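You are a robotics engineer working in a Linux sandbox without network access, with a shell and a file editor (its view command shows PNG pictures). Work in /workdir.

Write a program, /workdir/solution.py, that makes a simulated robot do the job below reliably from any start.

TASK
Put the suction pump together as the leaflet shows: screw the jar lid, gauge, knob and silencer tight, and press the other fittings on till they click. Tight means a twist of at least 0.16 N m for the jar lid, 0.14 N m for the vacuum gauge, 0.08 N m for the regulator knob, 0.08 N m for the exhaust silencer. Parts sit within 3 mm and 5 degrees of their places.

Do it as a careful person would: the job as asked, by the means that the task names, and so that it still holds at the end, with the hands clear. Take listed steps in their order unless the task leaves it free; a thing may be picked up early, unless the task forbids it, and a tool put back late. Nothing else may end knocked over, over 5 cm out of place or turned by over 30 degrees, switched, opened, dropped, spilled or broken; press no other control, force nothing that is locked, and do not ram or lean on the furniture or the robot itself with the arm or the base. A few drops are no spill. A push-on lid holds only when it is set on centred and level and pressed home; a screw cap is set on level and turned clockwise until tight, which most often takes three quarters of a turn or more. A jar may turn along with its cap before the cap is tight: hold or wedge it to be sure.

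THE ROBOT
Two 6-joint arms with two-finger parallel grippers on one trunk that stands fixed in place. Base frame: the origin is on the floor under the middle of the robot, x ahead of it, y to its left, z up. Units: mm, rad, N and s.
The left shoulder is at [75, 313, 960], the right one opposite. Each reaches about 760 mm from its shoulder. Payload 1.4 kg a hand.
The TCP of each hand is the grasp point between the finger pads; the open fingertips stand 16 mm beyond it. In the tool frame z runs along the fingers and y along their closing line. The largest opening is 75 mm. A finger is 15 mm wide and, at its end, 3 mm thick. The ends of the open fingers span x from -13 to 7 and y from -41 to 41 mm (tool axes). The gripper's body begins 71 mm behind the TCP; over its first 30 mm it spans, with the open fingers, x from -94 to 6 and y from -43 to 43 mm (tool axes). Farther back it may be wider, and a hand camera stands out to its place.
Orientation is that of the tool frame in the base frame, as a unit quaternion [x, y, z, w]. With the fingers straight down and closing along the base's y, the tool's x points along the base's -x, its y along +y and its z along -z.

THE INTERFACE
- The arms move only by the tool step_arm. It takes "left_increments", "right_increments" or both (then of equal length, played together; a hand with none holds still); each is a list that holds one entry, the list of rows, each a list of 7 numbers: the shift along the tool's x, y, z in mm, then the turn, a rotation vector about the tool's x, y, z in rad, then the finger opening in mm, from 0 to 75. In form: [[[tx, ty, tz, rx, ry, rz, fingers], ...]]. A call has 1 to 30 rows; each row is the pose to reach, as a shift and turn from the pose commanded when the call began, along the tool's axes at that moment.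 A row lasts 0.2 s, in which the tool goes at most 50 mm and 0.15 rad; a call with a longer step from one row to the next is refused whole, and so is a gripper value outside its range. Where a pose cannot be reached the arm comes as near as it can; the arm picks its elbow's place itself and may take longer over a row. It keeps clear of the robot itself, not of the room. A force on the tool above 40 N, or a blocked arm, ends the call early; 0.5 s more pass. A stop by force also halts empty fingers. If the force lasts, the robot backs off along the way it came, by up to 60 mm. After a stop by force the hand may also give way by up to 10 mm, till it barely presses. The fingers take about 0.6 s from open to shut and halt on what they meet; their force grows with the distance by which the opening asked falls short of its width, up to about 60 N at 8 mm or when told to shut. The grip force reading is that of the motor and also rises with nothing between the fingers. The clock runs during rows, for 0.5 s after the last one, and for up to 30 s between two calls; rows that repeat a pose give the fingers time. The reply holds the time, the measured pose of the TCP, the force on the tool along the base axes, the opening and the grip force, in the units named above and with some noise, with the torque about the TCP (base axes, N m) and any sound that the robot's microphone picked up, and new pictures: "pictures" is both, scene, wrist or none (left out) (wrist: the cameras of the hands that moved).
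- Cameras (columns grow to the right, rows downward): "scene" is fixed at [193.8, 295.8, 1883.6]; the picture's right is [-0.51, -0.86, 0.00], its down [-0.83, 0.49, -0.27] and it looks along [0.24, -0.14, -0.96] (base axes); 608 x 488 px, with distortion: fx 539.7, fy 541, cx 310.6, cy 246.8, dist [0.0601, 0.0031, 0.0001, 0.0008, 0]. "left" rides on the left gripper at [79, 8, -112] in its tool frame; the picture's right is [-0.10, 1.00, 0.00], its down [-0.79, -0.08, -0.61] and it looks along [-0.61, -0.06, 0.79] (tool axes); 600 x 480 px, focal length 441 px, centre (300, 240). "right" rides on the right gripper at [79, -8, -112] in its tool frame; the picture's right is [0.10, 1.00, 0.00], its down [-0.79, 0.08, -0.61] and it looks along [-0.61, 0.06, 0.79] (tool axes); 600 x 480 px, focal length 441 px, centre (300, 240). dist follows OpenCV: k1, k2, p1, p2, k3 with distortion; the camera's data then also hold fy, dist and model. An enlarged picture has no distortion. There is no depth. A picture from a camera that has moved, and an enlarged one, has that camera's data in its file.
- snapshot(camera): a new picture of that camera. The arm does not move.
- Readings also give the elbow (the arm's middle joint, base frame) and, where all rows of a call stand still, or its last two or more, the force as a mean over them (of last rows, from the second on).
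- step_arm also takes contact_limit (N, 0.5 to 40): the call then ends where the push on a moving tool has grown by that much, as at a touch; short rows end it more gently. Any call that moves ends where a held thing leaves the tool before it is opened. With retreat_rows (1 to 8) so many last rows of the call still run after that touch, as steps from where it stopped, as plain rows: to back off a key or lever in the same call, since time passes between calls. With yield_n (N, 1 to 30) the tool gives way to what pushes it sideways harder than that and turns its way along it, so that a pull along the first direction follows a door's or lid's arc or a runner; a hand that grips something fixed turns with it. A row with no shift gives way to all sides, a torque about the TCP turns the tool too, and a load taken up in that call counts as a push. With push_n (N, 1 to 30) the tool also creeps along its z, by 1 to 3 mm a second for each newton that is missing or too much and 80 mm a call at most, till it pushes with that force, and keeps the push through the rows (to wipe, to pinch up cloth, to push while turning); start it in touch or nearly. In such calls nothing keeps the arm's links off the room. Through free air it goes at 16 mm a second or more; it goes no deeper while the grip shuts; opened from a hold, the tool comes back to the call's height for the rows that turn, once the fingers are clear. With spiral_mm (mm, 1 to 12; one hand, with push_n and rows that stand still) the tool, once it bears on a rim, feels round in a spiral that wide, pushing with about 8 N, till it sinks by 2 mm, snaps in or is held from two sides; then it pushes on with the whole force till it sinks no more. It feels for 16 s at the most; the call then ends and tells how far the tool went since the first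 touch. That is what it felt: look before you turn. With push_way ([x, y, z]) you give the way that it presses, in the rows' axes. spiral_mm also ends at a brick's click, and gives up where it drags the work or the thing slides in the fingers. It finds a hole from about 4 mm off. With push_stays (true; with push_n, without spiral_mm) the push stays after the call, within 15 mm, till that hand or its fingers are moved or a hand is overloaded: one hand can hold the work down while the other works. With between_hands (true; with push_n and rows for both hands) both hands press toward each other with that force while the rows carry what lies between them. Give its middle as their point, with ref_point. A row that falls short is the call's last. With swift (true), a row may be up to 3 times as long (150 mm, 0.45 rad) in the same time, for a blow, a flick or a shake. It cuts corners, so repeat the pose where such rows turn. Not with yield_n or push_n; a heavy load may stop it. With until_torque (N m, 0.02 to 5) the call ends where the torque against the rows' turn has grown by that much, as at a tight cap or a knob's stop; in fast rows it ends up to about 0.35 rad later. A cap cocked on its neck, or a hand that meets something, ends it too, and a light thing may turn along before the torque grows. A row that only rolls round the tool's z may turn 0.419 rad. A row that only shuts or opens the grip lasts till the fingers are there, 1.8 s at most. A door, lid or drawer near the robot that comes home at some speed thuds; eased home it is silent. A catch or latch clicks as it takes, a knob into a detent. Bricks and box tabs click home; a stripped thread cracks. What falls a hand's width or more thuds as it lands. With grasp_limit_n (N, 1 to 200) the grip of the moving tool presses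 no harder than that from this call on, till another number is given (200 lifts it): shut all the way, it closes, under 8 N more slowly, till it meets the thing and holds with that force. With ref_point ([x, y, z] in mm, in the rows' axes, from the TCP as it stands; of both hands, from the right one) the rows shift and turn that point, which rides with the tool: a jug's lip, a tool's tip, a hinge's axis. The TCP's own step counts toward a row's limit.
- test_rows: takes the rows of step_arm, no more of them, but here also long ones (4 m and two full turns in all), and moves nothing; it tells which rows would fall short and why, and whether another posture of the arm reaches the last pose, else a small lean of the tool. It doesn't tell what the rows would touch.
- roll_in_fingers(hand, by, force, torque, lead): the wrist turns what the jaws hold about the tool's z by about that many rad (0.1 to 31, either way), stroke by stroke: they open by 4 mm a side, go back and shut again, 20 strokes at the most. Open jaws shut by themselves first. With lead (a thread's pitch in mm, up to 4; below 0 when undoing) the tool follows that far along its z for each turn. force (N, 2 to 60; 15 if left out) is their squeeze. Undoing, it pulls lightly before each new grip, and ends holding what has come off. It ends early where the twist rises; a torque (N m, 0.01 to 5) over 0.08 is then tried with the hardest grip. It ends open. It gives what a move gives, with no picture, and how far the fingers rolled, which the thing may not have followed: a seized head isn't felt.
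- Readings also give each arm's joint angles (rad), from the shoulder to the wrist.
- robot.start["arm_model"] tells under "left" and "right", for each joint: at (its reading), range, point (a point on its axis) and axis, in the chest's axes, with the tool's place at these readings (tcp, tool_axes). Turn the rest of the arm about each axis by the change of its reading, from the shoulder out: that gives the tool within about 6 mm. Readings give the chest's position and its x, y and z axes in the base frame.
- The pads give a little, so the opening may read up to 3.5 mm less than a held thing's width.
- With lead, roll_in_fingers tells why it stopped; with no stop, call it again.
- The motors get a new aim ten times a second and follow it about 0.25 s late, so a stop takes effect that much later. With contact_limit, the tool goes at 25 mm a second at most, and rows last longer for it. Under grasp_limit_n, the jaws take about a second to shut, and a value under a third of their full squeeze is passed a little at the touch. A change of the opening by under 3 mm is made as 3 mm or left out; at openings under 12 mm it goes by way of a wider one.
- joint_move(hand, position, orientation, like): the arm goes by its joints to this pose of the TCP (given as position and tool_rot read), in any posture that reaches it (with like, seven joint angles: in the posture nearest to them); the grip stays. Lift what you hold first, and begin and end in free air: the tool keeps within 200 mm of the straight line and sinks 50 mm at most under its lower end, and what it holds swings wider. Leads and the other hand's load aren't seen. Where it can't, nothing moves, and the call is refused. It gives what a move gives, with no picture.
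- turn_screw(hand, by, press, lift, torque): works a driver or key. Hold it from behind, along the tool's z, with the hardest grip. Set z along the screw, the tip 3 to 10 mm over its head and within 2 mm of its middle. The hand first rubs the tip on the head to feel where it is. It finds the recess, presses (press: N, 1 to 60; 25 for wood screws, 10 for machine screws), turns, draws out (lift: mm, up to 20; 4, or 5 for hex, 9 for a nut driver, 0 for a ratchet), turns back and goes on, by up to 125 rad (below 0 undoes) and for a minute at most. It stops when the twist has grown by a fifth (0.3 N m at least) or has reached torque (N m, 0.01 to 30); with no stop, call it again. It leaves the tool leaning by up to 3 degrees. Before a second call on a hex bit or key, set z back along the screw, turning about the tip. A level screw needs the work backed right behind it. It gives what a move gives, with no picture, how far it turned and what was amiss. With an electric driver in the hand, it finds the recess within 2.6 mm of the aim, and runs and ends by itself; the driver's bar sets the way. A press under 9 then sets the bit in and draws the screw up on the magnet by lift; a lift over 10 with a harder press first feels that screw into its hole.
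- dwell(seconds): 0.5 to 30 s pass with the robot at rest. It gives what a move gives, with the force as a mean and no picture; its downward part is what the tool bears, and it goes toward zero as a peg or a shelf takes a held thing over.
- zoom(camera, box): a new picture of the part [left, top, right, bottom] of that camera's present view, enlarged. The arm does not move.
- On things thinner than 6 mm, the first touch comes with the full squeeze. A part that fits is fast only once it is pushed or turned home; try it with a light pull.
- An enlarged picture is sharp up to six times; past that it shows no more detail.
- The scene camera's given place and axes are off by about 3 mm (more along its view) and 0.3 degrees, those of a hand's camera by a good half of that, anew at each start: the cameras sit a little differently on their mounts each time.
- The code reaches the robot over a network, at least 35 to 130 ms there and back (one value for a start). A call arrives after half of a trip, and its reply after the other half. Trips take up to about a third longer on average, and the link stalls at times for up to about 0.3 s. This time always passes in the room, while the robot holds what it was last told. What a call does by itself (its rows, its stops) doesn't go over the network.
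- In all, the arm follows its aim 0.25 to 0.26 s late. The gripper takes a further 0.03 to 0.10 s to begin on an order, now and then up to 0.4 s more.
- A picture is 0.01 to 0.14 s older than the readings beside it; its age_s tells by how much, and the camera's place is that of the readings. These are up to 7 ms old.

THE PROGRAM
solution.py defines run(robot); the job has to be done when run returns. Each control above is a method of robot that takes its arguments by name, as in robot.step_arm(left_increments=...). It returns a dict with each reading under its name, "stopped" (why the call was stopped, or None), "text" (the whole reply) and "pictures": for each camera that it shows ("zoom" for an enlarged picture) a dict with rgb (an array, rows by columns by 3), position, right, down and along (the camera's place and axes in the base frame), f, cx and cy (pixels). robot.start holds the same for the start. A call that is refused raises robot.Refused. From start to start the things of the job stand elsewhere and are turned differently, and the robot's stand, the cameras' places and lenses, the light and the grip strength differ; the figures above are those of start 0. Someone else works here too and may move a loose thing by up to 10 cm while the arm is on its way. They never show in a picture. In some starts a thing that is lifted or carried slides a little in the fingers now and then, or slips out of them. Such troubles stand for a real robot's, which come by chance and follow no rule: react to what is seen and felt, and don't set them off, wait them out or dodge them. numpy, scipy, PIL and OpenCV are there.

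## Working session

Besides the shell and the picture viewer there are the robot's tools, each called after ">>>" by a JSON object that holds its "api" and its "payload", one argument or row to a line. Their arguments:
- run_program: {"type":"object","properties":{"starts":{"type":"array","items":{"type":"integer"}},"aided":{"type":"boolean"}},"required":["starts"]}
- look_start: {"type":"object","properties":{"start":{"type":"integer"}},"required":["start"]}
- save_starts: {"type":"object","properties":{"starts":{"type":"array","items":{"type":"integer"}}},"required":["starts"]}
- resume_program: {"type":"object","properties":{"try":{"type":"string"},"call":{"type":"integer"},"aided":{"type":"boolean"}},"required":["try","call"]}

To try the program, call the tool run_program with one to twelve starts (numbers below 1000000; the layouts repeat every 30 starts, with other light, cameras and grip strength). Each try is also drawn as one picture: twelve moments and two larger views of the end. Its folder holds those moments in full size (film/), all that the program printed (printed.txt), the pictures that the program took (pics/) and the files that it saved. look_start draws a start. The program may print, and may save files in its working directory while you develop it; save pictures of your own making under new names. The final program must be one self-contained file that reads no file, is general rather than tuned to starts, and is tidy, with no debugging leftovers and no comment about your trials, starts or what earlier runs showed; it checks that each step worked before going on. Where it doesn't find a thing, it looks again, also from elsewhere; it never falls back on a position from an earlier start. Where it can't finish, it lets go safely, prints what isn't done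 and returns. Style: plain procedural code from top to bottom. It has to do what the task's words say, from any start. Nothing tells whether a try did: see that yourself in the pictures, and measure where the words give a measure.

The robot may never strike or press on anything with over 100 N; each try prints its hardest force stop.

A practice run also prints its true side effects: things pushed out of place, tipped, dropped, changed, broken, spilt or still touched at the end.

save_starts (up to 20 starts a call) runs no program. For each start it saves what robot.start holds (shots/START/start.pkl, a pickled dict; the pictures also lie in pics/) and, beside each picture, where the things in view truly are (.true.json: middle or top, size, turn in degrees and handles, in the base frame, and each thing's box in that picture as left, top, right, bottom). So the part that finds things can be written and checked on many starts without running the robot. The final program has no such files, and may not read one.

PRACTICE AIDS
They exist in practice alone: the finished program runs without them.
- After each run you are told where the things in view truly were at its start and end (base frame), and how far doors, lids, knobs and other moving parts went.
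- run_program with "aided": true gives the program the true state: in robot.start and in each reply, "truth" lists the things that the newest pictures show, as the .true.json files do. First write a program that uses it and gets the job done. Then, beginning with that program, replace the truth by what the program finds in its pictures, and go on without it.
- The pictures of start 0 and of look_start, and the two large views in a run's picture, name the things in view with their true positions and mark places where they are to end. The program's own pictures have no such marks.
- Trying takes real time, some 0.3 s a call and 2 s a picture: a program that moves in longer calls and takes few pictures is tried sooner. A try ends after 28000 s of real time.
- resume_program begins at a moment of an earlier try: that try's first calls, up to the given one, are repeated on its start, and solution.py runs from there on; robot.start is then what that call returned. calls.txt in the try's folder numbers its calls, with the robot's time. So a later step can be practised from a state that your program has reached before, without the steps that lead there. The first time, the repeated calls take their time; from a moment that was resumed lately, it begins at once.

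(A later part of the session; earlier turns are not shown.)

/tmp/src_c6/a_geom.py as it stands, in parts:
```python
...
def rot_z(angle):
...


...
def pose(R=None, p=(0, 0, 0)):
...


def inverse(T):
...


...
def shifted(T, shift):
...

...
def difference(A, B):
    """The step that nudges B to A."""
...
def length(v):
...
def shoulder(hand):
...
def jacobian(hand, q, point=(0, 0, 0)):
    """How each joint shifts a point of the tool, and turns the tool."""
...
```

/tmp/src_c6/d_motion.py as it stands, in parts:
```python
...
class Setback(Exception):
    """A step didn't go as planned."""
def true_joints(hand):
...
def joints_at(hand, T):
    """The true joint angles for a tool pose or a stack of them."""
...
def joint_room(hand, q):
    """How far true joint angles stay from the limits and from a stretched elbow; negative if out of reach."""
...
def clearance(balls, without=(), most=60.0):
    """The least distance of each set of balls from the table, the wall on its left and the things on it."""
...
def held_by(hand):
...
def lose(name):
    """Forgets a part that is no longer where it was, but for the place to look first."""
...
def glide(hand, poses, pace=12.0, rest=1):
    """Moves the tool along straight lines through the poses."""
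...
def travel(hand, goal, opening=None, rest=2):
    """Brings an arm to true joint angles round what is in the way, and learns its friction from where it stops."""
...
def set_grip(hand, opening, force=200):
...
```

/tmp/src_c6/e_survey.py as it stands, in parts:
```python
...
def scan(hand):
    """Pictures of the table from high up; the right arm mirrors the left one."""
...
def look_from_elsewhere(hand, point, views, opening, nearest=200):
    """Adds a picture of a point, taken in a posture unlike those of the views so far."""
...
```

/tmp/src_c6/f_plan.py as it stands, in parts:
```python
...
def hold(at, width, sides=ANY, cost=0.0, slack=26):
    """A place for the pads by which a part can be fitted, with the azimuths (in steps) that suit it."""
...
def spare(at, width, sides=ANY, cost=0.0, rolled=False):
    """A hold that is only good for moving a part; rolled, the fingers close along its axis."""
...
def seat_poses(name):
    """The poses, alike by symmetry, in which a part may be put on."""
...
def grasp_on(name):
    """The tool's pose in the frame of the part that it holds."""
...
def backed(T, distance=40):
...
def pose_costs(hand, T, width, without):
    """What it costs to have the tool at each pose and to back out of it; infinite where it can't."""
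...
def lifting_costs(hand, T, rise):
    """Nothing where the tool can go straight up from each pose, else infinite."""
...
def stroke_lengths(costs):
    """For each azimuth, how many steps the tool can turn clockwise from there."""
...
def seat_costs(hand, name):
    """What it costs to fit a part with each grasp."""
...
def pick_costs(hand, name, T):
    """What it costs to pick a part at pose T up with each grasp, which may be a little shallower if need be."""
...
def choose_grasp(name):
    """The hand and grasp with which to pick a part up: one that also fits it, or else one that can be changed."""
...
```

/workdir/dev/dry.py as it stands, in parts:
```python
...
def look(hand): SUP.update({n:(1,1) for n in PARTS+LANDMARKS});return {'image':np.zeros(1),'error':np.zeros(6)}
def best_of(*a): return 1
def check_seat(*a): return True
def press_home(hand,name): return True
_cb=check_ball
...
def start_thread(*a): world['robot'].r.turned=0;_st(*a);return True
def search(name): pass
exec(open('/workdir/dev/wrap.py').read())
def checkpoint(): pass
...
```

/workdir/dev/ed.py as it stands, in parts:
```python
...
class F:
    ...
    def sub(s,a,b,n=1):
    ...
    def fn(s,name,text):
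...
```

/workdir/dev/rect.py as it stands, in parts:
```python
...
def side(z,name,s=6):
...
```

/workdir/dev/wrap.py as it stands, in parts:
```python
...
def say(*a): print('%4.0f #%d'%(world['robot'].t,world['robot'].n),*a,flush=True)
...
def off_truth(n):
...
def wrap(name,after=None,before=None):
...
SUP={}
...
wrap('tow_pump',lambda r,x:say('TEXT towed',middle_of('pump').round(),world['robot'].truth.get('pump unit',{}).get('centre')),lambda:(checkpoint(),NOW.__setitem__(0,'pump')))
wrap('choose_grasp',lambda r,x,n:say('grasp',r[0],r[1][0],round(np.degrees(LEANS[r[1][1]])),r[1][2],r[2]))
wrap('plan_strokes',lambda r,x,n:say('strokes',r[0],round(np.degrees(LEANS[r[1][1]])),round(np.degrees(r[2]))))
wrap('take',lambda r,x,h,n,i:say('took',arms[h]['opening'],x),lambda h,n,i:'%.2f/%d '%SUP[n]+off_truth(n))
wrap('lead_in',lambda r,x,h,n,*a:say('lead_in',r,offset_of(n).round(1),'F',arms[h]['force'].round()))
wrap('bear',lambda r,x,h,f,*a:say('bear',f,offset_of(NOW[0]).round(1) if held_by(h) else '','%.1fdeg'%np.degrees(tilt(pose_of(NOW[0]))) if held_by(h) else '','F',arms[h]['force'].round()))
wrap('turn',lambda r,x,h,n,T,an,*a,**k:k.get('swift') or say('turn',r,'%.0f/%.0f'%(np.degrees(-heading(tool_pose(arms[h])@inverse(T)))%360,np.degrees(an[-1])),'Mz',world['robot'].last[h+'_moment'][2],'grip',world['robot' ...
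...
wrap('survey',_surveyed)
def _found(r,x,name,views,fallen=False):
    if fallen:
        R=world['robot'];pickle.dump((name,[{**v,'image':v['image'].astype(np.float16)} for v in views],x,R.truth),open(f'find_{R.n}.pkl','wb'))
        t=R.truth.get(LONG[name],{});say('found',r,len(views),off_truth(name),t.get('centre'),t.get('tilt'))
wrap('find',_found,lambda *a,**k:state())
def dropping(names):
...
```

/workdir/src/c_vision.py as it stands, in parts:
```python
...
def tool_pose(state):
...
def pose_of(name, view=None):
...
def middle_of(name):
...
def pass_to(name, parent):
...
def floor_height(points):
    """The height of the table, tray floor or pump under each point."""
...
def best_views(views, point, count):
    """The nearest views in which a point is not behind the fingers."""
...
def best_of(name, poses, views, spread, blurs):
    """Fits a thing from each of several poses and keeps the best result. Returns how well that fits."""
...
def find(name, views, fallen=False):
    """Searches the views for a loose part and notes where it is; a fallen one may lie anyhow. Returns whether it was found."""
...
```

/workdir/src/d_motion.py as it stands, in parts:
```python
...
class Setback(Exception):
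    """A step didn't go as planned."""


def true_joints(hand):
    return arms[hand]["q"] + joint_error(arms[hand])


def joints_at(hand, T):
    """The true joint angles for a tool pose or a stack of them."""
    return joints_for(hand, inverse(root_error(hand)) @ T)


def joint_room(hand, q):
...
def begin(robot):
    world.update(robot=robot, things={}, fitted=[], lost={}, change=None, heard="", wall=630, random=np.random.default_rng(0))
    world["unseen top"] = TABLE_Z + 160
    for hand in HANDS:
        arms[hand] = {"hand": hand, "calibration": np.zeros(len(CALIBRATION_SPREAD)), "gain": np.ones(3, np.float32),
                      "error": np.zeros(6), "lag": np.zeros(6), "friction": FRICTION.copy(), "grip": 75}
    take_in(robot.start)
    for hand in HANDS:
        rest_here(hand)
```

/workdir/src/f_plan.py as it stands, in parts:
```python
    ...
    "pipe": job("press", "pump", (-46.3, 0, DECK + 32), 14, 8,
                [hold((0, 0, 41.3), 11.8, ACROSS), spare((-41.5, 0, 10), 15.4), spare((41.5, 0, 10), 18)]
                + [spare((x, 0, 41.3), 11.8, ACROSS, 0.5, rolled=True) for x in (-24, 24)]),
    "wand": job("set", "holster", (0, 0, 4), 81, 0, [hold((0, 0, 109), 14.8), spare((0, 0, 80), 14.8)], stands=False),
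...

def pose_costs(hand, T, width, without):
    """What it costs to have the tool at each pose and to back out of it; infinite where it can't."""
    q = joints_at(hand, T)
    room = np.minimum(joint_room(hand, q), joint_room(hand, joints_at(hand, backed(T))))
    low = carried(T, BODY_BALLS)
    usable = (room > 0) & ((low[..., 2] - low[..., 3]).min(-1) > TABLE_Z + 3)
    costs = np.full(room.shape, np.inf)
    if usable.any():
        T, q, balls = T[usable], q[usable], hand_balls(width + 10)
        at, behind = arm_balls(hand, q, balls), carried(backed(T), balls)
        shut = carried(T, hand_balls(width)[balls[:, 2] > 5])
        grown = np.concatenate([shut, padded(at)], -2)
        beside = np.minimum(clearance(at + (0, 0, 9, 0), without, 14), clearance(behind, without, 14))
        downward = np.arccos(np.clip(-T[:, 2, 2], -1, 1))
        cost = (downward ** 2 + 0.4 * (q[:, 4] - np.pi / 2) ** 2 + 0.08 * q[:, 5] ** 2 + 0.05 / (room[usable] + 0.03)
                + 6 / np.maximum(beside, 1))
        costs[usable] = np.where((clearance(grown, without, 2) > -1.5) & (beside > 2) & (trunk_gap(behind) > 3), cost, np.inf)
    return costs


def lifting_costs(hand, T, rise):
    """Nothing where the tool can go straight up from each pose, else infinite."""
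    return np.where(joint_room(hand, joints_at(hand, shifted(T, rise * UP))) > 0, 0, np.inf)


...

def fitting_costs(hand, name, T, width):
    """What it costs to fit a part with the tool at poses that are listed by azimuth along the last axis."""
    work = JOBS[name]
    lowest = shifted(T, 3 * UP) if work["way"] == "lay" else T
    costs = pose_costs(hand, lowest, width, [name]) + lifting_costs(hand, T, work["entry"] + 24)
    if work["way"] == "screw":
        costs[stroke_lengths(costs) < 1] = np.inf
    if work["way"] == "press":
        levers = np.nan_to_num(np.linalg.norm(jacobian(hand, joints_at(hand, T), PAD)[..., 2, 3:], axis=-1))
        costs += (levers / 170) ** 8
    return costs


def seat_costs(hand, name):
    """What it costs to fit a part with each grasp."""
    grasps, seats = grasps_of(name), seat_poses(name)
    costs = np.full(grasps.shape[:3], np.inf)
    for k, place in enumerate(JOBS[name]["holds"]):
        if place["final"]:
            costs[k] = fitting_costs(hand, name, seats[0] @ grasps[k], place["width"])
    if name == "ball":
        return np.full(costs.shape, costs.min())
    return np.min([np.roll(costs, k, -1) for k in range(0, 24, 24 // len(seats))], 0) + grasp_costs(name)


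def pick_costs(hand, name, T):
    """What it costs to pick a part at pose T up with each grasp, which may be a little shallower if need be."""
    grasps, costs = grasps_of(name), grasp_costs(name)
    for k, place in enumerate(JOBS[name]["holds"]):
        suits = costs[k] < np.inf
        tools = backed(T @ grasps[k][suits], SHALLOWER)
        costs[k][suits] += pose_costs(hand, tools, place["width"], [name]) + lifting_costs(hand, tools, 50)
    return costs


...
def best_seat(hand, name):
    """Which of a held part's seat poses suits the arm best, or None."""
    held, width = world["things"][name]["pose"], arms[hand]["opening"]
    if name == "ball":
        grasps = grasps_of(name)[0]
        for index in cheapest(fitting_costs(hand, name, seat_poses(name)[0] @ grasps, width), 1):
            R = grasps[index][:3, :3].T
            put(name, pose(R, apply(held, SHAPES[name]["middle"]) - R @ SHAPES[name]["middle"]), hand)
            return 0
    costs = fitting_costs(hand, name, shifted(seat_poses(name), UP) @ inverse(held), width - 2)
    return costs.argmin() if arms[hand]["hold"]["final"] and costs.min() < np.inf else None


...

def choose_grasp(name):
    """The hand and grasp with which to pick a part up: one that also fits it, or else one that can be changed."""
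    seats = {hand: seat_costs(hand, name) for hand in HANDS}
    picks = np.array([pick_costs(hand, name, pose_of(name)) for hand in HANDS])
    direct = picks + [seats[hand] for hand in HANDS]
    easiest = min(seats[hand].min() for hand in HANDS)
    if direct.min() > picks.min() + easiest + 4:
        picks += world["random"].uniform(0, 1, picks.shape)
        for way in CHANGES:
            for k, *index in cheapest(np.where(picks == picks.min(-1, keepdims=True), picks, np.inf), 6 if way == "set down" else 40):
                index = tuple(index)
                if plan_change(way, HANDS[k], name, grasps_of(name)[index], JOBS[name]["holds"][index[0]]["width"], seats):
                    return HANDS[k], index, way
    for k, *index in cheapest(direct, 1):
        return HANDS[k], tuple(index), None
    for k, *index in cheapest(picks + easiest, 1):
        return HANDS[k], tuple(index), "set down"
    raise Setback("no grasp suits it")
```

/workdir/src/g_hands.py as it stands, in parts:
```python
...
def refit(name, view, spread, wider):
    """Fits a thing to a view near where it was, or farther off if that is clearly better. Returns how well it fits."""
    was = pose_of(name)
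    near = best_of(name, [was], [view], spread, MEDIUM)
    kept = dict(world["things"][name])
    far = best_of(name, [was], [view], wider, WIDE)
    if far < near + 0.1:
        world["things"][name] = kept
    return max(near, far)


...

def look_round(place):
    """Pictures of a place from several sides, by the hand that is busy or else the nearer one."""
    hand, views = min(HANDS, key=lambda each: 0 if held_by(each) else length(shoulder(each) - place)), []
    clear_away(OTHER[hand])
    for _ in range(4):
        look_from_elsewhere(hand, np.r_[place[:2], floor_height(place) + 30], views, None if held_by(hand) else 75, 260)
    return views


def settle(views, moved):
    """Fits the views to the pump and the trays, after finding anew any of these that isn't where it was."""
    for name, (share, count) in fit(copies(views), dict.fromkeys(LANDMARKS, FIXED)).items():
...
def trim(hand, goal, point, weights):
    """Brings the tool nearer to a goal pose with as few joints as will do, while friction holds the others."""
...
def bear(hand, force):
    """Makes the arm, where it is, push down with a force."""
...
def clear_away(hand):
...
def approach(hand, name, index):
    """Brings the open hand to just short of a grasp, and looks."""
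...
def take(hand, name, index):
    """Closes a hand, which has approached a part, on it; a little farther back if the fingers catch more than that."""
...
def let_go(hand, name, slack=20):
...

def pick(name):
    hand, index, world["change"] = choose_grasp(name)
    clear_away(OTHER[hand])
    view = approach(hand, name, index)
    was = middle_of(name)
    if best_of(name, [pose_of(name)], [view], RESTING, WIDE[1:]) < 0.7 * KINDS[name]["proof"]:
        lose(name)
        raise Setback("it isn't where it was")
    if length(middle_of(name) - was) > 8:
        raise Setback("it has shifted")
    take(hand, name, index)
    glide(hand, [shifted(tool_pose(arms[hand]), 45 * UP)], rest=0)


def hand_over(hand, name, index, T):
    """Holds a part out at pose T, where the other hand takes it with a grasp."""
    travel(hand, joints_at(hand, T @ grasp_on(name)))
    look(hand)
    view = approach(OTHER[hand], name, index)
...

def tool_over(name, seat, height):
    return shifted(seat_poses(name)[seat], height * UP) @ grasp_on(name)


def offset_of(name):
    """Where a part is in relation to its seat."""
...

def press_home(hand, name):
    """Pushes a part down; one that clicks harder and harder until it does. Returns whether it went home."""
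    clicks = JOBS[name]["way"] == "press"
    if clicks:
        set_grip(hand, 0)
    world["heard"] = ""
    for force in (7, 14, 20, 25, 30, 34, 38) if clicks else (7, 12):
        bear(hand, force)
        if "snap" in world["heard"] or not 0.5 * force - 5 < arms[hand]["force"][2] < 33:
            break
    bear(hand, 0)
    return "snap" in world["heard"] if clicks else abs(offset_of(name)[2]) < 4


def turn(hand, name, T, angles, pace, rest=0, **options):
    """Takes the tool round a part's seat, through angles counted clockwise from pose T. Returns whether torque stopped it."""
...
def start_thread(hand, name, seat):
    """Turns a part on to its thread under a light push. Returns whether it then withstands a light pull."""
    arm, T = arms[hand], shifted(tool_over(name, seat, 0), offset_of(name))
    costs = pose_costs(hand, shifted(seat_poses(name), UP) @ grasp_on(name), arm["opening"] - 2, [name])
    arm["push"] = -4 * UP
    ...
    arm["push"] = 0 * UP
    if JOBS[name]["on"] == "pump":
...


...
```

```bash
cd /workdir; python dev/lk.py 030_start3 531 533 544
```

```text
(no output)
```

View /workdir/v/a.png

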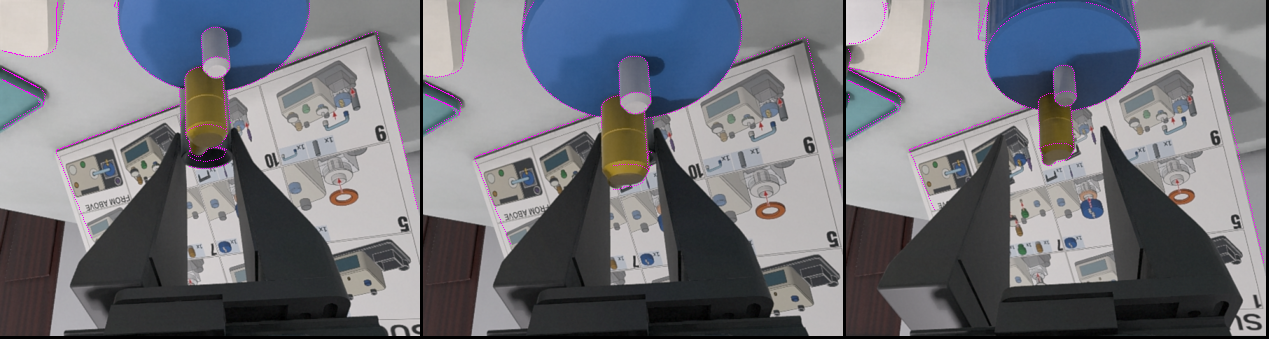

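```bash
cd /workdir; cat > /tmp/e.py <<'E'
exec(open('/workdir/dev/ed.py').read())
with F('d') as f:
    f.sub('''    """A step didn't go as planned."""
''','''    """A step didn't go as planned."""


def attempt(what, step, *arguments):
    """Runs a step, and tells of a setback in it. Returns whether there was none."""
    try:
        step(*arguments)
    except (Setback, world["robot"].Refused) as setback:
        print(f"{what}: {setback}")
        return False
    return True
''')
    f.sub('lost={}, change=None,','lost={}, doubted={}, change=None,')
with F('f') as f:
    f.sub('''[hold((0, 0, 41.3), 11.8, ACROSS), spare((-41.5, 0, 10), 15.4), spare((41.5, 0, 10), 18)]
''','''[hold((27, 0, 41.3), 11.8, ACROSS), spare((-24, 0, 41.3), 11.8, ACROSS), spare((-41.5, 0, 10), 15.4),
                 spare((41.5, 0, 10), 18)]
''')
    f.sub('''def pose_costs(hand, T, width, without):
    """What it costs to have the tool at each pose and to back out of it; infinite where it can't."""
    q = joints_at(hand, T)
    room = np.minimum(joint_room(hand, q), joint_room(hand, joints_at(hand, backed(T))))
''','''def pose_costs(hand, T, width, without, leeway=0):
    """What it costs to have the tool at each pose and to back out of it; infinite where it can't, even with some leeway."""
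    q = joints_at(hand, T)
    room = np.minimum(joint_room(hand, q), joint_room(hand, joints_at(hand, backed(T)))) + leeway / 80
''')
    f.sub("clearance(behind, without, 14))\n","clearance(behind, without, 14)) + leeway\n")
    f.sub("(clearance(grown, without, 2) > -1.5)","(clearance(grown, without, 2) > -1.5 - leeway)")
    f.sub('''def lifting_costs(hand, T, rise):''','''def lifting_costs(hand, T, rise, leeway=0):''')
    f.sub('''shifted(T, rise * UP))) > 0, 0, np.inf)''','''shifted(T, rise * UP))) > -leeway / 80, 0, np.inf)''')
    f.fn('fitting_costs','''
def hardest_push(hand, q):
    """The downward force at which the soft joints give so far that the arm counts as blocked."""
    effects = np.nan_to_num(jacobian(hand, q, PAD))
    return 0.67 / (np.linalg.norm((effects[..., 3:, :] * effects[..., 2:3, :] / 1000 / STIFFNESS).sum(-1), axis=-1) + 1e-9)


def fitting_costs(hand, name, T, width, leeway=0):
    """What it costs to fit a part with the tool at poses that are listed by azimuth along the last axis."""
    work = JOBS[name]
    lowest = shifted(T, 3 * UP) if work["way"] == "lay" else T
    costs = pose_costs(hand, lowest, width, [name], leeway) + lifting_costs(hand, T, work["entry"] + 24, leeway)
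    if work["way"] == "screw":
        costs[stroke_lengths(costs) < 1] = np.inf
    if work["way"] == "press":
        costs += ((38 if name == "pipe" else 34) / hardest_push(hand, joints_at(hand, T))) ** 10
    return costs
''')
    f.sub("costs = fitting_costs(hand, name, shifted(seat_poses(name), UP) @ inverse(held), width - 2)","costs = fitting_costs(hand, name, seat_poses(name) @ inverse(held), width, 2)")
with F('g') as f:
    f.sub("    if far < near + 0.1:\n","    if far < max(near + 0.1, KINDS[name][\"proof\"]):\n")
    f.sub('''    """Fits a thing to a view near where it was, or farther off if that is clearly better. Returns how well it fits."""''','''    """Fits a thing to a view near where it was, or farther off if that is clearly better."""''')
    f.sub("    return max(near, far)\n","")
    f.fn('pick','''
def pick(name):
    """Picks a loose part up. If it doesn't show in the last look, a search has to bear its place out first."""
    hand, index, world["change"] = choose_grasp(name)
    clear_away(OTHER[hand])
    view = approach(hand, name, index)
    was, place = pose_of(name), middle_of(name)
    if best_of(name, [was], [view], RESTING, WIDE[1:]) < 0.7 * KINDS[name]["proof"]:
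        put(name, was)
        if length(world["doubted"].pop(name, 0) - place) > 8:
            world["doubted"][name] = place
            lose(name)
            raise Setback("it doesn't show where it was")
    if length(middle_of(name) - place) > 8:
        raise Setback("it has shifted")
    take(hand, name, index)
    glide(hand, [shifted(tool_pose(arms[hand]), 45 * UP)], rest=0)
''')
    f.fn('tool_over','''
def tool_over(name, seat, height, yaw=0.0):
    return shifted(seat_poses(name)[seat], height * UP) @ pose(rot_z(yaw)) @ grasp_on(name)
''')
    f.sub("costs = pose_costs(hand, shifted(seat_poses(name), UP) @ grasp_on(name), arm[\"opening\"] - 2, [name])","costs = pose_costs(hand, seat_poses(name) @ grasp_on(name), arm[\"opening\"], [name], 2)")
with F('h') as f: f.fn('attempt','')
E
python /tmp/e.py; sed -n '/#86 ==/,/#140 ==/p' runs/030_start0/o.txt | cut -c1-120; python dev/tr.py 030_start0 jar 90 135 | cut -c1-100 | awk 'NR%2==1' | head -24
```

```text
 188 #86 == jar left
 196 #88 look l pump 0.52/200 held 0.41/445 d[0 0 0] tilt 0/1 e3
 198 #90 look l pump 0.25/199 held 0.50/448 d[ 0 -4  2] tilt 2/1 e5
 202 #94 trim [ 2.6  1.8 -2. ] -> [ 0.4  0.3 -2.9] 2.1deg 4
 205 #95 lead_in False [ 0.5 -4.2 32.4] F [-2. -3.  9.]
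 207 #97 look l pump 0.34/191 held 0.54/451 d[ 0 -3  3] tilt 1/0 e7
 211 #101 trim [ 4.1 -0.7  4. ] -> [ 2.9 -1.1  4.1] 0.9deg 4
 215 #103 lead_in True [-0.8 -2.7 30.1] F [-9.  1. 19.]
 217 #104 bear 7 [-1.6 -3.2 30.3] 1.0deg F [1. 1. 7.]
 218 #105 bear 12 [-1.6 -3.8 29.7] 1.1deg F [-1.  1. 10.]
 220 #106 bear 0 [-1.3 -4.  30. ] 1.3deg F [-2. -0.  1.]
 222 #108 look l pump 0.33/189 held 0.32/426 d[ 0 -2  3] tilt 3/2 e5
 226 #112 trim [ 4.9 -3.7  3. ] -> [ 2.8 -1.5  2.1] 2.3deg 4
 228 #113 lead_in False [-0.7 -1.6 31.1] F [-3.  0. 13.]
 230 #115 look l pump 0.32/196 held 0.40/419 d[-2 -3  2] tilt 2/2 e7
 235 #119 trim [7.3 0.6 3.3] -> [ 2.7 -1.   2.1] 1.5deg 4
 239 #121 lead_in True [-0.4 -1.4  7.6] F [-5. -1. 10.]
 241 #122 bear 7 [-0.7 -2.   7.7] 1.2deg F [-2. -1.  7.]
 242 #123 bear 12 [-0.9 -1.9  7.6] 1.1deg F [-2.  1. 11.]
 243 #124 bear 0 [-0.4 -2.3  7.6] 1.2deg F [-2. -1.  2.]
 246 #126 look l pump 0.34/195 held 0.53/427 d[-2 -3  1] tilt 6/4 e6
 250 #130 trim [ 7.7 -2.3  0.6] -> [ 5.  -2.1  2.9] 1.7deg 4
 254 #132 lead_in False [10.4 -2.4 20. ] F [-7. -0. 11.]
 257 #134 look l pump 0.39/177 held 0.76/202 d[-1 -4  0] tilt 13/14 e7
 262 #138 trim [18.3 -0.8 -4.6] -> [ 3.9 -2.2  3. ] 0.3deg 4
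 264 #139 lead_in False [ 3.6  0.9 32.4] F [-6.  1. 10.]
jar: it doesn't go in
 266 #140 == jar left
91 trim ([477 113 850] -98 2 [799 901]) [ 0  0 -1] 55.7
93 trim ([477 113 850] -98 2 [799 901]) [ 0 -1 -1] 55.7
95 glide ([477 110 839] -98 1 [788 890]) [-2 -3  9] 55.7
98 trim ([475 113 843] -98 0 [793 893]) [-1  0  0] 55.7
100 trim ([478 112 844] -99 0 [794 895]) [-1  0  0] 55.7
102 glide ([477 110 840] -99 1 [789 890]) [-3  0 13] 55.7
104 bear ([478 110 839] -98 1 [789 890]) [1 1 7] 55.7
106 bear ([478 110 839] -98 1 [788 889]) [-2  0  1] 55.7
109 trim ([476 112 845] -99 2 [794 896]) [ 1 -1 -1] 55.7
111 trim ([478 111 846] -99 1 [795 896]) [ 1  0 -1] 55.7
113 glide ([478 110 839] -99 1 [789 890]) [-3  0 13] 55.7
116 trim ([476 114 845] -99 1 [794 896]) [-1  0 -1] 55.7
118 trim ([480 112 846] -98 0 [796 897]) [0 0 0] 55.7
120 glide ([478 110 839] -98 1 [789 890]) [-5  0 13] 55.7
122 bear ([480 110 819] -96 4 [767 871]) [-2 -1  7] 55.7
124 bear ([480 110 819] -96 4 [766 871]) [-2 -1  2] 55.7
127 trim ([474 114 845] -99 1 [794 895]) [ 2 -2 -1] 55.7
129 trim ([477 113 846] -99 2 [795 897]) [ 0 -1 -1] 55.7
131 glide ([477 109 839] -99 2 [788 890]) [-6  1 11] 55.7
133 glide ([472 111 849] -99 14 [794 904]) [0 0 0] 55.7
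```

```bash
cd /workdir; cat > /tmp/e.py <<'E'
exec(open('/workdir/dev/ed.py').read())
with F('f') as f:
    f.sub("def pick_costs(hand, name, T):","def pick_costs(hand, name, T, leeway=0):")
    f.sub('pose_costs(hand, tools, place["width"], [name]) + lifting_costs(hand, tools, 50)','pose_costs(hand, tools, place["width"], [name], leeway) + lifting_costs(hand, tools, 50, leeway)')
    f.sub("def seat_costs(hand, name):","def seat_costs(hand, name, leeway=0):")
    f.sub('seats[0] @ grasps[k], place["width"])','seats[0] @ grasps[k], place["width"], leeway)')
    f.sub("def choose_grasp(name):","def choose_grasp(name, leeway=0):")
    f.sub('''    seats = {hand: seat_costs(hand, name) for hand in HANDS}
    picks = np.array([pick_costs(hand, name, pose_of(name)) for hand in HANDS])''','''    seats = {hand: seat_costs(hand, name, leeway / 3) for hand in HANDS}
    picks = np.array([pick_costs(hand, name, pose_of(name), leeway) for hand in HANDS])''')
    f.sub('''    raise Setback("no grasp suits it")''','''    if leeway < 5:
        return choose_grasp(name, leeway + 2.5)
    lose(name)
    raise Setback("no grasp suits it")''')
with F('g') as f:
    f.fn('look_round','''
def look_round(place):
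    """Pictures of whatever is at a place from several sides, by the hand that is busy or else the nearer one."""
    hand, views = min(HANDS, key=lambda each: 0 if held_by(each) else length(shoulder(each) - place)), []
    column = np.array([[(*place[:2], floor_height(place) + height, 5)] for height in range(30, 220, 10)])
    point = column[np.argmax(clearance(column) > 0), 0, :3]
    clear_away(OTHER[hand])
    for _ in range(4):
        look_from_elsewhere(hand, point, views, None if held_by(hand) else 75, 260)
    return views
''')
    f.fn('search','''
def find_again(name, views):
    """Searches views for a lost part, first at its seat. Returns whether it was found."""
    work, seat = JOBS[name], seat_poses(name)[0]
    put(name, seat)
    near = best_views(views, middle_of(name), 4)
    poses = [shifted(seat, work[height] * UP) for height in ("rest", "entry")]
    if len(near) > 1 and best_of(name, poses, near, TUMBLED, WIDE[1:]) > KINDS[name]["proof"] + 0.08:
        if length(offset_of(name)[:2]) < 15:
            return True
    return find(name, views, fallen=True)


def search(name):
    """Looks for a thing round the place where it was last, and then all over the table."""
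    place = world["lost"].pop(name, None)
    world["unseen top"] = TABLE_Z + 100
    try:
        views = [] if place is None else look_round(place)
        settle(views, name)
        if name == "pump" or (views and find_again(name, views)):
            return
        for hand in HANDS:
            clear_away(OTHER[hand])
            views += scan(hand)
        settle(views, name)
        find_again(name, views)
    finally:
        world["unseen top"] = TABLE_Z - 60
''')
    f.fn('lead_in','''
def lower(hand, name, seat, height, aside, pace):
    """Lets a held part down to a height over its seat, with a little twist to and fro if a sliding fit sticks."""
    glide(hand, [shifted(tool_over(name, seat, height), aside)], pace)
    if JOBS[name]["way"] == "set" and offset_of(name)[2] > height + 8:
        glide(hand, [shifted(tool_over(name, seat, height, yaw), aside) for yaw in (0.07, -0.07, 0)], 5)


def lead_in(hand, name, seat, aside):
    """Holds a part just over its seat, looks, and lets it down gently. Returns whether it went in."""
    way, entry, rest = (JOBS[name][key] for key in ("way", "entry", "rest"))
    glide(hand, [tool_over(name, seat, entry + 16), tool_over(name, seat, entry + 5)], rest=2)
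    look(hand)
    keyed = KINDS[name]["period"] and way != "screw"
    goal = shifted(tool_over(name, seat, entry + 5), aside)
    trim(hand, goal, pose_of(name)[:3, 3], (1.3, 1.3, 0.2, 35, 35, 55 if keyed else 1))
    if way == "set":
        lower(hand, name, seat, entry - 16, aside, 4)
        if offset_of(name)[2] > entry - 5:
            return False
    lower(hand, name, seat, rest - 4, aside, 7 if way == "set" else 4)
    return length(offset_of(name)[:2]) < 4 and offset_of(name)[2] < max(entry + 1, rest + 2)
''')
    f.fn('press_home','''
def press_home(hand, name):
    """Pushes a part down; one that clicks harder and harder until it does. Returns whether it went home."""
    clicks = JOBS[name]["way"] == "press"
    if clicks:
        set_grip(hand, 0)
    forces = np.minimum((7, 14, 20, 25, 30, 34, 38) if clicks else (7, 12), hardest_push(hand, true_joints(hand)))
    for force in np.unique(forces):
        if not clicked():
            bear(hand, force)
        if not 0.5 * force - 5 < arms[hand]["force"][2] < 33:
            break
    bear(hand, 0)
    return clicked() if clicks else abs(offset_of(name)[2]) < 4
''')
    f.sub('''def lower(hand,''','''def clicked():
    return "snap" in world["heard"]


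def lower(hand,''')
    f.fn('put_on','''
def insert(hand, name, seat):
    """Lets a part into its seat and presses it home or starts its thread; if that fails, again a little to the side."""
    way = JOBS[name]["way"]
    for k in range(5):
        aside = rot_z(2.4 * k) @ (np.sqrt(max(k - 1, 0)), 0, 0)
        if lead_in(hand, name, seat, aside) or clicked():
            if way == "lay" or (start_thread(hand, name, seat) if way == "screw" else press_home(hand, name)):
                return
    world["change"] = CHANGES[0]
    raise Setback("it doesn't go in")


def put_on(hand, name, seat):
    """Brings a held part to its seat, puts it in and lets it go. One that has clicked or dropped in counts as put on."""
    work = JOBS[name]
    travel(hand, joints_at(hand, tool_over(name, seat, work["entry"] + 22)))
    look(hand)
    world["heard"] = ""
    try:
        insert(hand, name, seat)
    except Setback:
        if not clicked() and (held_by(hand) or work["way"] in ("screw", "press")):
            raise
    put(name, shifted(seat_poses(name)[seat], -46 * UP if name == "ball" else 0))
    pass_to(name, work["on"])
    let_go(hand, name)
''')
with F('h') as f:
    f.fn('check_seat','''
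def shows_on_seat(name, views):
    """Whether views show a part on its seat, and all the way down if neither a click nor a tight thread has told so."""
    if name == "lid":
        best_of(name, seat_poses(name), views, TURNING, NARROW)
    noted, seat = dict(world["things"][name]), pose_of(name)
    share = best_of(name, [seat], views, SEATED, MEDIUM)
    miss = difference(pose_of(name), seat)
    world["things"][name] = noted
    return share > 0.25 and (JOBS[name]["way"] in ("screw", "press") or (length(miss[:3]) < 3 and length(miss[3:]) < 0.06))


def check_seat(hand, name):
    """Looks at a part that has been put on, from several sides if one won't do. Returns whether it sits as it should."""
    if shows_on_seat(name, [look(hand)]):
        return True
    views = look_round(middle_of(name))
    settle(views, None)
    return shows_on_seat(name, views)
''')
with F('/workdir/dev/wrap.py') as f:
    f.sub("wrap('plan_strokes'","wrap('shows_on_seat',lambda r,x,n,v:print('   seat',n,'%.2f'%SUP[n][0],'' if r else 'NO',off_truth(n)))\nwrap('plan_strokes'")
    f.sub("wrap('choose_grasp',lambda r,x,n:","wrap('choose_grasp',lambda r,x,n,*a:")
    f.sub("say('bear',f,","say('bear',int(f),")
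    f.sub('''def _found(r,x,name,views,fallen=False):
    if fallen:''','''def _found(r,x,name,views):
    if True:''')
    f.sub("wrap('find',_found","wrap('find_again',_found")
E
python /tmp/e.py; cat dev/dry.py dev/dryall.sh; grep -h "heard" runs/0[23]*/o.txt | sed 's/.*heard/heard/' | sort | uniq -c
```

```text
"""dry.py ST..: planning-level run with an ideal robot and no vision"""
exec(open('/workdir/dev/h.py').read())
class Fake:
    class Refused(Exception): pass
    def __init__(s): s.q={h:PARKED.copy() for h in HANDS};s.o=dict.fromkeys(HANDS,75);s.t=0;s.turned=0;s.start=s.reply()
    def reply(s,stopped=None,text=''):
        r=dict(t=s.t,stopped=stopped,text=text)
        for h in HANDS: r.update({h+'_joint angles':np.insert(s.q[h],2,0),h+'_position':forward(h,s.q[h])[:3,3],h+'_opening':s.o[h],h+'_wrist_force':[0,0,5],h+'_moment':[0,0,0],h+'_grip_force':0})
        return r
    def joint_move(s,**k): return s.reply()
    def step_arm(s,**k):
        h='left' if 'left_increments' in k else 'right';rows=np.array(k[h+'_increments'][0]);s.t+=0.2*len(rows)+0.7
        T=forward(h,s.q[h])@pose(Rotation.from_rotvec(np.vstack([np.zeros(3),rows[:,3:6]])).as_matrix(),np.vstack([np.zeros(3),rows[:,:3]]));m=3 if k.get('swift') else 1
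        assert len(rows)<=30 and np.linalg.norm(np.diff(T[:,:3,3],axis=0),axis=1).max()<=50*m and np.linalg.norm(rot_vector(T[1:,:3,:3]@np.swapaxes(T[:-1,:3,:3],1,2)),axis=1).max()<=0.15*m,'refused'
        assert 0<=rows[:,6].min() and rows[:,6].max()<=75
        s.q[h]=joints_for(h,T[-1]);assert not np.isnan(s.q[h]).any()
        if rows[-1,6]>0: s.o[h]=rows[-1,6]
        elif 'grasp_limit_n' in k and WIDTH[0]: s.o[h]=WIDTH[0]-1
        if 'until_torque' in k:
            s.turned+=1
            if s.turned>2: return s.reply('torque')
        return s.reply()
WIDTH=[0]
def holding(hand,q,lead=0): return q
def look(hand): SUP.update({n:(1,1) for n in PARTS+LANDMARKS});return {'image':np.zeros(1),'error':np.zeros(6)}
def best_of(*a): return 1
def check_seat(*a): return True
def press_home(hand,name): return True
_cb=check_ball
def check_ball(hand):
    try: _cb(hand)
    except KeyError: return True
_st=start_thread
def start_thread(*a): world['robot'].r.turned=0;_st(*a);return True
def search(name): pass
exec(open('/workdir/dev/wrap.py').read())
def checkpoint(): pass
def state(): return None
wrap('take',lambda *a:WIDTH.__setitem__(0,0),lambda h,n,i:WIDTH.__setitem__(0,JOBS[n]['holds'][i[0]]['width']))
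wrap('tighten',lambda *a:WIDTH.__setitem__(0,0),lambda n:WIDTH.__setitem__(0,JOBS[n]['holds'][0]['width']))
def setup(things):
    robot=Proxy(Fake());begin(robot);world['things'].update(copy.deepcopy(things));world['unseen top']=680;world['wall']=pose_of('jar tray')[1,3]+290;COUNT.clear()
def things_of(st):
    f=sorted(glob.glob(f'/workdir/data/things{st}.pkl'))
    return pickle.load(open(f[0],'rb')) if f else pickle.load(open(f'/workdir/dev/sv{st}.pkl','rb'))[0]['things']
if __name__=='__main__':
    for st in sys.argv[1:]:
        os.makedirs(f'/workdir/runs/dry{st}_',exist_ok=True);sys.stdout=open(f'/workdir/runs/dry{st}_/o.txt','w');t0=time.time()
        try:
            setup(things_of(st))
            for n in PARTS: assemble(n)
        except AssertionError as e: print('x:',e)
        except Exception: print('\n'.join(l for l in traceback.format_exc().splitlines() if l.strip(' ~^') and '<string>' not in l)[-500:])
        say('end; real %.0f'%(time.time()-t0),[n for n in PARTS if n not in world['fitted']]);sys.stdout.flush()
export OMP_NUM_THREADS=1 OPENBLAS_NUM_THREADS=1; cd /workdir; python dev/dry.py 0 1 2 3 4 & python dev/dry.py 7 8 9 11 13; wait; python dev/s.py dry | grep '##\|!\|end\|File\|Error' | cut -c1-200 | sed -z 's/_\n/ /g'
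     10 heard: snap
      1 heard: snap stopped in row 4 (right hand): the arm was blocked; the commanded pose is now the measured one
      1 heard: snap']
      1 heard: thud
      1 heard: thud stopped in row 8 (right hand): the held thing left the tool; the commanded pose is now the measured one
```

```bash
cd /workdir; cat > /tmp/e.py <<'E'
exec(open('/workdir/dev/ed.py').read())
with F('g') as f:
    f.sub('''    take(hand, name, index)
    glide(hand, [shifted(tool_pose(arms[hand]), 45 * UP)], rest=0)''','''    rise = max(45, JOBS[name]["entry"] + 10 if length(offset_of(name)[:2]) < 15 else 0)
    take(hand, name, index)
    glide(hand, [shifted(tool_pose(arms[hand]), rise * UP)], rest=0)''')
E
python /tmp/e.py; time bash dev/dryall.sh; python dev/s.py dry | grep 'pipe\|holster' | cut -c1-150
```

```text
## dry0  561 #243 end; real 32 []
## dry11  564 #241 end; real 29 []
## dry13  541 #231 end; real 29 []
## dry1  567 #238 end; real 28 []
## dry2  595 #251 end; real 69 []
## dry3 418s #185 holster: !no grasp suits it! SEARCH#185 SEARCH#185
467s #202 wand: !r/src/f_plan.py", line 313, in choose_grasp!
  File "/workdir/src/f_plan.py", line 153, in seat_costs
  File "/workdir/src/f_plan.py", line 67, in seat_poses
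  File "/workdir/src/c_vision.py", line 57, in pose_of
    return pose_of(parent_of(name), view) @ world["things"][name]["pose"] !'holster'!
 467 #202 end; real 17 ['holster', 'wand', 'handle']
## dry4  535 #237 end; real 26 []
## dry7  545 #232 end; real 26 []
## dry8  520 #224 end; real 30 []
## dry9  581 #252 end; real 39 []
412s #184 holster: l0/40 L#188 in-4
436s #194 pipe: r0/-11(set down) R#199 l0/-22 L#210 in4
418s #186 holster: l0/30 L#190 in-4
442s #196 pipe: r3/-110(hand over) R#201 L#208 in4
423s #183 holster: l0/40 L#188 in-4
450s #194 pipe: r2/90(hand over) R#199 L#205 in4
417s #182 holster: l0/40 L#187 in-4
445s #193 pipe: r2/-22(hand over) R#198 L#204 in4
393s #178 holster: l0/20 L#184 in-4
422s #190 pipe: r2/90(hand over) R#195 L#201 in4
418s #185 holster: !no grasp suits it! SEARCH#185 SEARCH#185
418s #185 pipe: r3/-110(hand over) R#190 L#196 in4
    return pose_of(parent_of(name), view) @ world["things"][name]["pose"] !'holster'!
 467 #202 end; real 17 ['holster', 'wand', 'handle']
387s #181 holster: l0/30 L#186 in-4
415s #192 pipe: r3/-90(hand over) R#197 L#204 in4
416s #182 holster: l0/-22 L#187 in-4
449s #194 pipe: r2/-22(hand over) R#200 L#206 in4
419s #184 holster: l0/40 L#188 in-4
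443s #194 pipe: r0/30 R#199 in4
439s #195 holster: l3/48(set down) L#199 r0/48 R#209 in-4
489s #215 pipe: r1/-22(hand over) R#219 L#226 in4
real	2m53.232s
user	5m18.020s
sys	0m4.870s
```

```bash
cd /workdir; cat > dev/mk.sh <<'E'
# mk.sh dev|final [extra code]
cd /workdir
if [ "$1" = final ]; then cat $(ls src/*.py | LC_ALL=C sort | sed 's/b2_colours/TMP/;s/b_shapes/b2_colours/;s/TMP/b_shapes/') > solution.py
else printf "exec(open('/workdir/dev/h.py').read());exec(open('/workdir/dev/wrap.py').read())\n$2\n" > solution.py; fi
E
bash dev/mk.sh final; python -c "
import solution;print('ok')"; wc solution.py; bash dev/mk.sh dev
```

```text
ok
  2225  14037 108320 solution.py
```

>>> {"api": "run_program", "payload": {
  "starts": [34,41],
  "aided": true
}}

```text
start 34: the program ran to its end; ended at 848 s after 367 calls; force stops 0; side effects: su knob is still touched; picture: runs/033_start34/film.png
truly, at the start (base frame, mm): pump unit middle [524.0, -1.0, 799.0], turned -12.0 degrees; collection jar middle [594.0, 403.0, 794.0], turned -99.0 degrees; float ball middle [474.0, 255.0, 753.0], turned -99.0 degrees; jar gasket middle [488.0, 339.0, 756.0], turned -99.0 degrees; wand holster middle [595.0, 296.0, 786.0], turned -11.0 degrees; suction wand middle [553.0, -385.0, 813.0], turned -90.0 degrees; jar lid middle [496.0, 419.0, 764.0], turned -99.0 degrees; patient elbow middle [383.0, 296.0, 757.0], turned -99.0 degrees; bacteria filter middle [458.0, -215.0, 768.0], turned -90.0 degrees; link pipe middle [355.0, -230.0, 752.0], turned -31.0 degrees; vacuum gauge middle [495.0, -306.0, 759.0], turned 158.0 degrees; regulator knob middle [333.0, -390.0, 758.0], turned 81.0 degrees; exhaust silencer middle [414.0, -408.0, 757.0], turned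 84.0 degrees; carrying handle middle [577.0, -336.0, 766.0], turned -67.0 degrees; fittings tray middle [453.0, -300.0, 762.0], turned -90.0 degrees; jar tray middle [493.0, 338.0, 752.0], turned -99.0 degrees
truly, at the end (base frame, mm): pump unit middle [431.0, 166.0, 799.0], turned -10.0 degrees; collection jar middle [344.0, 182.0, 810.0], turned -100.0 degrees; float cage middle [344.0, 182.0, 848.0], turned 157.0 degrees; wand holster middle [607.0, 319.0, 786.0], turned -11.0 degrees; suction wand middle [553.0, -386.0, 813.0], turned -90.0 degrees; jar lid middle [344.0, 182.0, 870.0], turned 20.0 degrees; bacteria filter middle [458.0, -217.0, 768.0], turned -90.0 degrees; link pipe middle [355.0, -231.0, 752.0], turned -31.0 degrees; vacuum gauge middle [495.0, -308.0, 759.0], turned 158.0 degrees; regulator knob middle [512.0, -13.0, 1073.0], turned -154.0 degrees; exhaust silencer middle [350.0, -4.0, 752.0], turned -82.0 degrees; carrying handle middle [577.0, -337.0, 766.0], turned -66.0 degrees; suction pump leaflet middle [805.0, -32.0, 873.0], turned -85.0 degrees; jar tray middle [505.0, 363.0, 752.0], turned -99.0 degrees; fittings tray middle [453.0, -302.0, 762.0], turned -90.0 degrees

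start 41: the program ran to its end; ended at 497 s after 250 calls; force stops 0; side effects: su seal is still touched; picture: runs/033_start41/film.png
truly, at the start (base frame, mm): pump unit middle [346.0, 140.0, 799.0], turned -90.0 degrees; collection jar middle [485.0, 534.0, 794.0], turned -91.0 degrees; float cage middle [584.0, 394.0, 764.0], turned 103.0 degrees; float ball middle [388.0, 370.0, 753.0], turned -91.0 degrees; jar gasket middle [389.0, 455.0, 756.0], turned -91.0 degrees; wand holster middle [584.0, 568.0, 783.0], turned -152.0 degrees; suction wand middle [549.0, -235.0, 813.0], turned -89.0 degrees; jar lid middle [385.0, 535.0, 764.0], turned -91.0 degrees; patient elbow middle [292.0, 396.0, 757.0], turned -91.0 degrees; link pipe middle [380.0, -163.0, 752.0], turned -71.0 degrees; vacuum gauge middle [457.0, -202.0, 759.0], turned 120.0 degrees; regulator knob middle [311.0, -100.0, 758.0], turned 74.0 degrees; exhaust silencer middle [526.0, -161.0, 757.0], turned -153.0 degrees; carrying handle middle [523.0, -62.0, 752.0], turned -4.0 degrees; jar tray middle [394.0, 455.0, 752.0], turned -91.0 degrees; fittings tray middle [447.0, -152.0, 762.0], turned -89.0 degrees
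truly, at the end (base frame, mm): pump unit middle [346.0, 140.0, 799.0], turned -90.0 degrees; collection jar middle [346.0, 227.0, 810.0], turned -90.0 degrees; float cage middle [346.0, 227.0, 887.0], turned 73.0 degrees; jar gasket middle [347.0, 227.0, 909.0], turned -137.0 degrees; wand holster middle [584.0, 568.0, 783.0], turned -152.0 degrees; suction wand middle [549.0, -235.0, 813.0], turned -89.0 degrees; jar lid middle [385.0, 535.0, 764.0], turned -91.0 degrees; patient elbow middle [292.0, 396.0, 757.0], turned -91.0 degrees; link pipe middle [380.0, -163.0, 752.0], turned -71.0 degrees; vacuum gauge middle [457.0, -202.0, 759.0], turned 120.0 degrees; regulator knob middle [311.0, -100.0, 758.0], turned 74.0 degrees; exhaust silencer middle [526.0, -161.0, 757.0], turned -153.0 degrees; jar tray middle [394.0, 455.0, 752.0], turned -91.0 degrees; suction pump leaflet middle [754.0, 208.0, 873.0], turned -84.0 degrees; fittings tray middle [447.0, -152.0, 762.0], turned -89.0 degrees
```

```bash
cd /workdir; python dev/s.py 033 | cut -c1-400
```

```text
## 033_start34 176 #80 survey [] [('handle', [2.0, 0.0, -1.0, -5.0, -0.0])]
176s #80 jar: l0/20 L#88 in4 seat 0.54 d[0 0 0] tilt 0/0
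233s #105 cage: l0/30 L#114 in0 seat 0.58 d[ 0 -1 0] tilt 0/0
270s #128 ball: l0/10 L#133 in-2
300s #143 gasket: l0/10 L#152 in7 seat 0.51 d[-1 0 1] tilt 0/0
337s #163 lid: l0/10 L#169 in4 st:l/10/180 T545 T548 seat 0.66 d[ 0 -1 0] tilt 0/0
434s #206 silencer: r0/90 R#216 MISS[ 2.2 1.4 16.3] MISS[ 2.9 1.3 16.6] MISS[ 4.6 -0.9 16.6] MISS[1.2 4.3 7.5] MISS[2.8 3.9 8.7] !it doesn't go in! R#246 !the right arm didn't get where it was sent! R#247 !the pump has moved! R#249 R#257 !the pump has moved! R#259 R#267 <right hand out of reach, approached as far as the arm can: r> r0/75 <the right forearm leant on something, up to 5 N> <the right
667s #302 knob: r0/48 !it doesn't show where it was! SEARCH#305 {True 4 d[-1 0 1] tilt 0/0 [333, -392, 758] 0} r0/48 !it has shifted! r0/48 R#324 !the pump has moved! R#326 R#334 !the pump has moved! R#336 R#344 !the pump has moved! R#346 R#354 !the pump has moved! R#357 R#365 !the pump has moved! !ABORTED! !_main.py", line 87, in assemble!
    if not attempt(name, advance, name):
  File "/workdir/src/d_motion.py", line 15, in attempt
    step(*arguments) !abort! !During handling of the above exception, another exception occurred:!
Traceback (most recent call last):
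  File "/workdir/src/h_main.py", line 104, in run
    assemble(name)
  File "/workdir/src/g_hands.py", line 250, in lay_aside
    raise Setback("there is no free place for it") !there is no free place for it!
## 033_start41 163 #80 survey [] []
163s #80 jar: l0/10 L#88 in4 seat 0.55 d[0 1 0] tilt 0/0
212s #101 cage: l0/20 L#110 in-0 seat 0.58 d[-1 1 0] tilt 0/0
249s #123 ball: l0/0 L#132 in-0
283s #143 gasket: l0/0 L#149 in5 seat 0.61 NO d[-1 0 -6] tilt 0/1 seat 0.61 NO d[-1 0 -6] tilt 0/1 !it isn't on its seat! SEARCH#169 {True 4 d[-1 0 0] tilt 1/1 [347, 228, 871] 1} l0/10 L#182 in5 seat 0.62 NO d[ 0 1 -6] tilt 0/1 seat 0.68 NO d[ 0 1 -6] tilt 0/1 !it isn't on its seat! SEARCH#202 {True 4 d[-1 0 0] tilt 1/1 [346, 227, 871] 1} l0/10 L#217 in6 seat 0.63 NO d[-1 1 -6] tilt 0/1 seat 0.66 
    if not attempt(name, advance, name):
  File "/workdir/src/d_motion.py", line 15, in attempt
    step(*arguments) !abort! !During handling of the above exception, another exception occurred:!
Traceback (most recent call last):
  File "/workdir/src/h_main.py", line 104, in run
    assemble(name)
  File "/workdir/src/g_hands.py", line 250, in lay_aside
    raise Setback("there is no free place for it") !there is no free place for it!
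```

```bash
cd /workdir; sed -n '/#143 ==/,/#169/p' runs/033_start41/o.txt | cut -c1-120; python dev/tr.py 033_start41 gasket 146 160 | cut -c1-100;  python dev/tr.py 033_start41 gasket 178 193 | cut -c1-100; python dev/tr.py 033_start41 cage 178 193 | cut -c1-100
```

```text
 283 #143 == gasket None
 283 #143 grasp left 0 0 2 None
 290 #145 look l pump 0.00/0 d[4 1 1] tilt 0/0 e6
 294 #147 trim [-1.4 -0.8 -1. ] -> [-1.  -0.7 -1. ] 0.4deg 1
 296 #148 took 47.4 0.67/272 d[1 0 0] tilt 0/0
 298 #149 == gasket left
 302 #151 look l pump 0.57/338 held 0.46/292 d[ 0  0 -1] tilt 1/0 e5
 306 #153 look l pump 0.59/448 held 0.43/290 d[ 0  0 -1] tilt 0/1 e2
 310 #156 trim [ 0.6 -0.5  0.3] -> [ 0.   0.  -2.6] 0.3deg 3
 312 #157 lead_in True [ 0.7 -0.   5. ] F [1. 1. 4.]
 316 #159 == gasket cage
 316 #160 look l pump 0.60/402 d[-1  0 -6] tilt 0/1 e4
   seat gasket 0.61 NO d[-1  0 -6] tilt 0/1
   seat gasket 0.61 NO d[-1  0 -6] tilt 0/1
gasket: it isn't on its seat
 336 #169 == gasket MISSING
146 glide ([389 455 756] -91 0 [754 759]) [1 0 1] 72.9
147 trim ([389 455 756] -91 0 [754 759]) [0 0 0] 72.9
148 set_g ([389 455 757] -91 0 [754 759]) [0 0 0] 47.4
149 glide ([389 456 797] -91 1 [794 800]) [ 0  1 -1] 47.4
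150 trave ([350 227 896] -135 0 [893 899]) [1 0 1] 47.4
152 glide ([345 228 880] -136 1 [877 884]) [-1  0  1] 47.4
154 trim ([346 228 880] -136 1 [877 883]) [ 1 -1 -1] 47.4
155 trim ([345 228 880] -135 1 [877 883]) [ 1  0 -2] 47.4
156 trim ([346 227 883] -135 1 [880 886]) [2 0 0] 47.4
157 glide ([347 228 871] -136 1 [868 874]) [1 1 4] 47.4
158 set_g ([347 228 871] -136 1 [868 874]) [0 0 2] 69.2
159 glide ([347 228 871] -136 1 [868 874]) [ 0  0 -1] 69.2
178 trave ([347 228 871] -136 1 [868 874]) [0 1 0] 75.1
180 glide ([347 228 871] -136 1 [868 874]) [0 0 1] 75.1
181 set_g ([347 227 871] -136 1 [868 874]) [0 0 1] 47.0
182 glide ([344 228 911] -136 2 [907 915]) [-1  0 -2] 47.0
183 trave ([346 226 895] -136 0 [892 898]) [ 2 -1 -1] 47.0
185 glide ([344 226 880] -136 1 [878 883]) [0 0 1] 47.0
187 trim ([345 227 880] -137 1 [878 883]) [0 1 0] 47.0
188 trim ([345 228 880] -138 1 [878 883]) [ 1 -1 -1] 47.0
189 trim ([345 228 880] -138 1 [877 883]) [1 0 0] 47.0
190 trim ([345 228 880] -138 1 [877 883]) [ 1 -1 -1] 47.0
191 glide ([346 227 871] -137 1 [868 874]) [ 0 -1  1] 47.0
192 set_g ([346 227 871] -137 1 [868 874]) [0 0 1] 68.8
193 glide ([346 227 871] -137 1 [868 874]) [ 1  0 -2] 68.8
178 trave ([347 227 848] 73 0 [824 872]) [0 1 0] 75.1
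180 glide ([347 227 848] 73 0 [824 872]) [0 0 1] 75.1
181 set_g ([347 227 848] 73 0 [824 872]) [0 0 1] 47.0
182 glide ([344 227 888] 73 1 [864 913]) [-1  0 -2] 47.0
183 trave ([346 226 872] 73 1 [848 897]) [ 2 -1 -1] 47.0
185 glide ([345 226 858] 73 1 [833 882]) [0 0 1] 47.0
187 trim ([345 227 858] 72 1 [833 882]) [0 1 0] 47.0
188 trim ([345 227 858] 71 1 [833 882]) [ 1 -1 -1] 47.0
189 trim ([345 228 858] 71 1 [833 882]) [1 0 0] 47.0
190 trim ([345 228 858] 71 1 [833 882]) [ 1 -1 -1] 47.0
191 glide ([346 226 848] 72 0 [824 872]) [ 0 -1  1] 47.0
192 set_g ([346 226 848] 72 0 [824 872]) [0 0 1] 68.8
193 glide ([346 226 848] 72 0 [824 872]) [ 1  0 -2] 68.8
```

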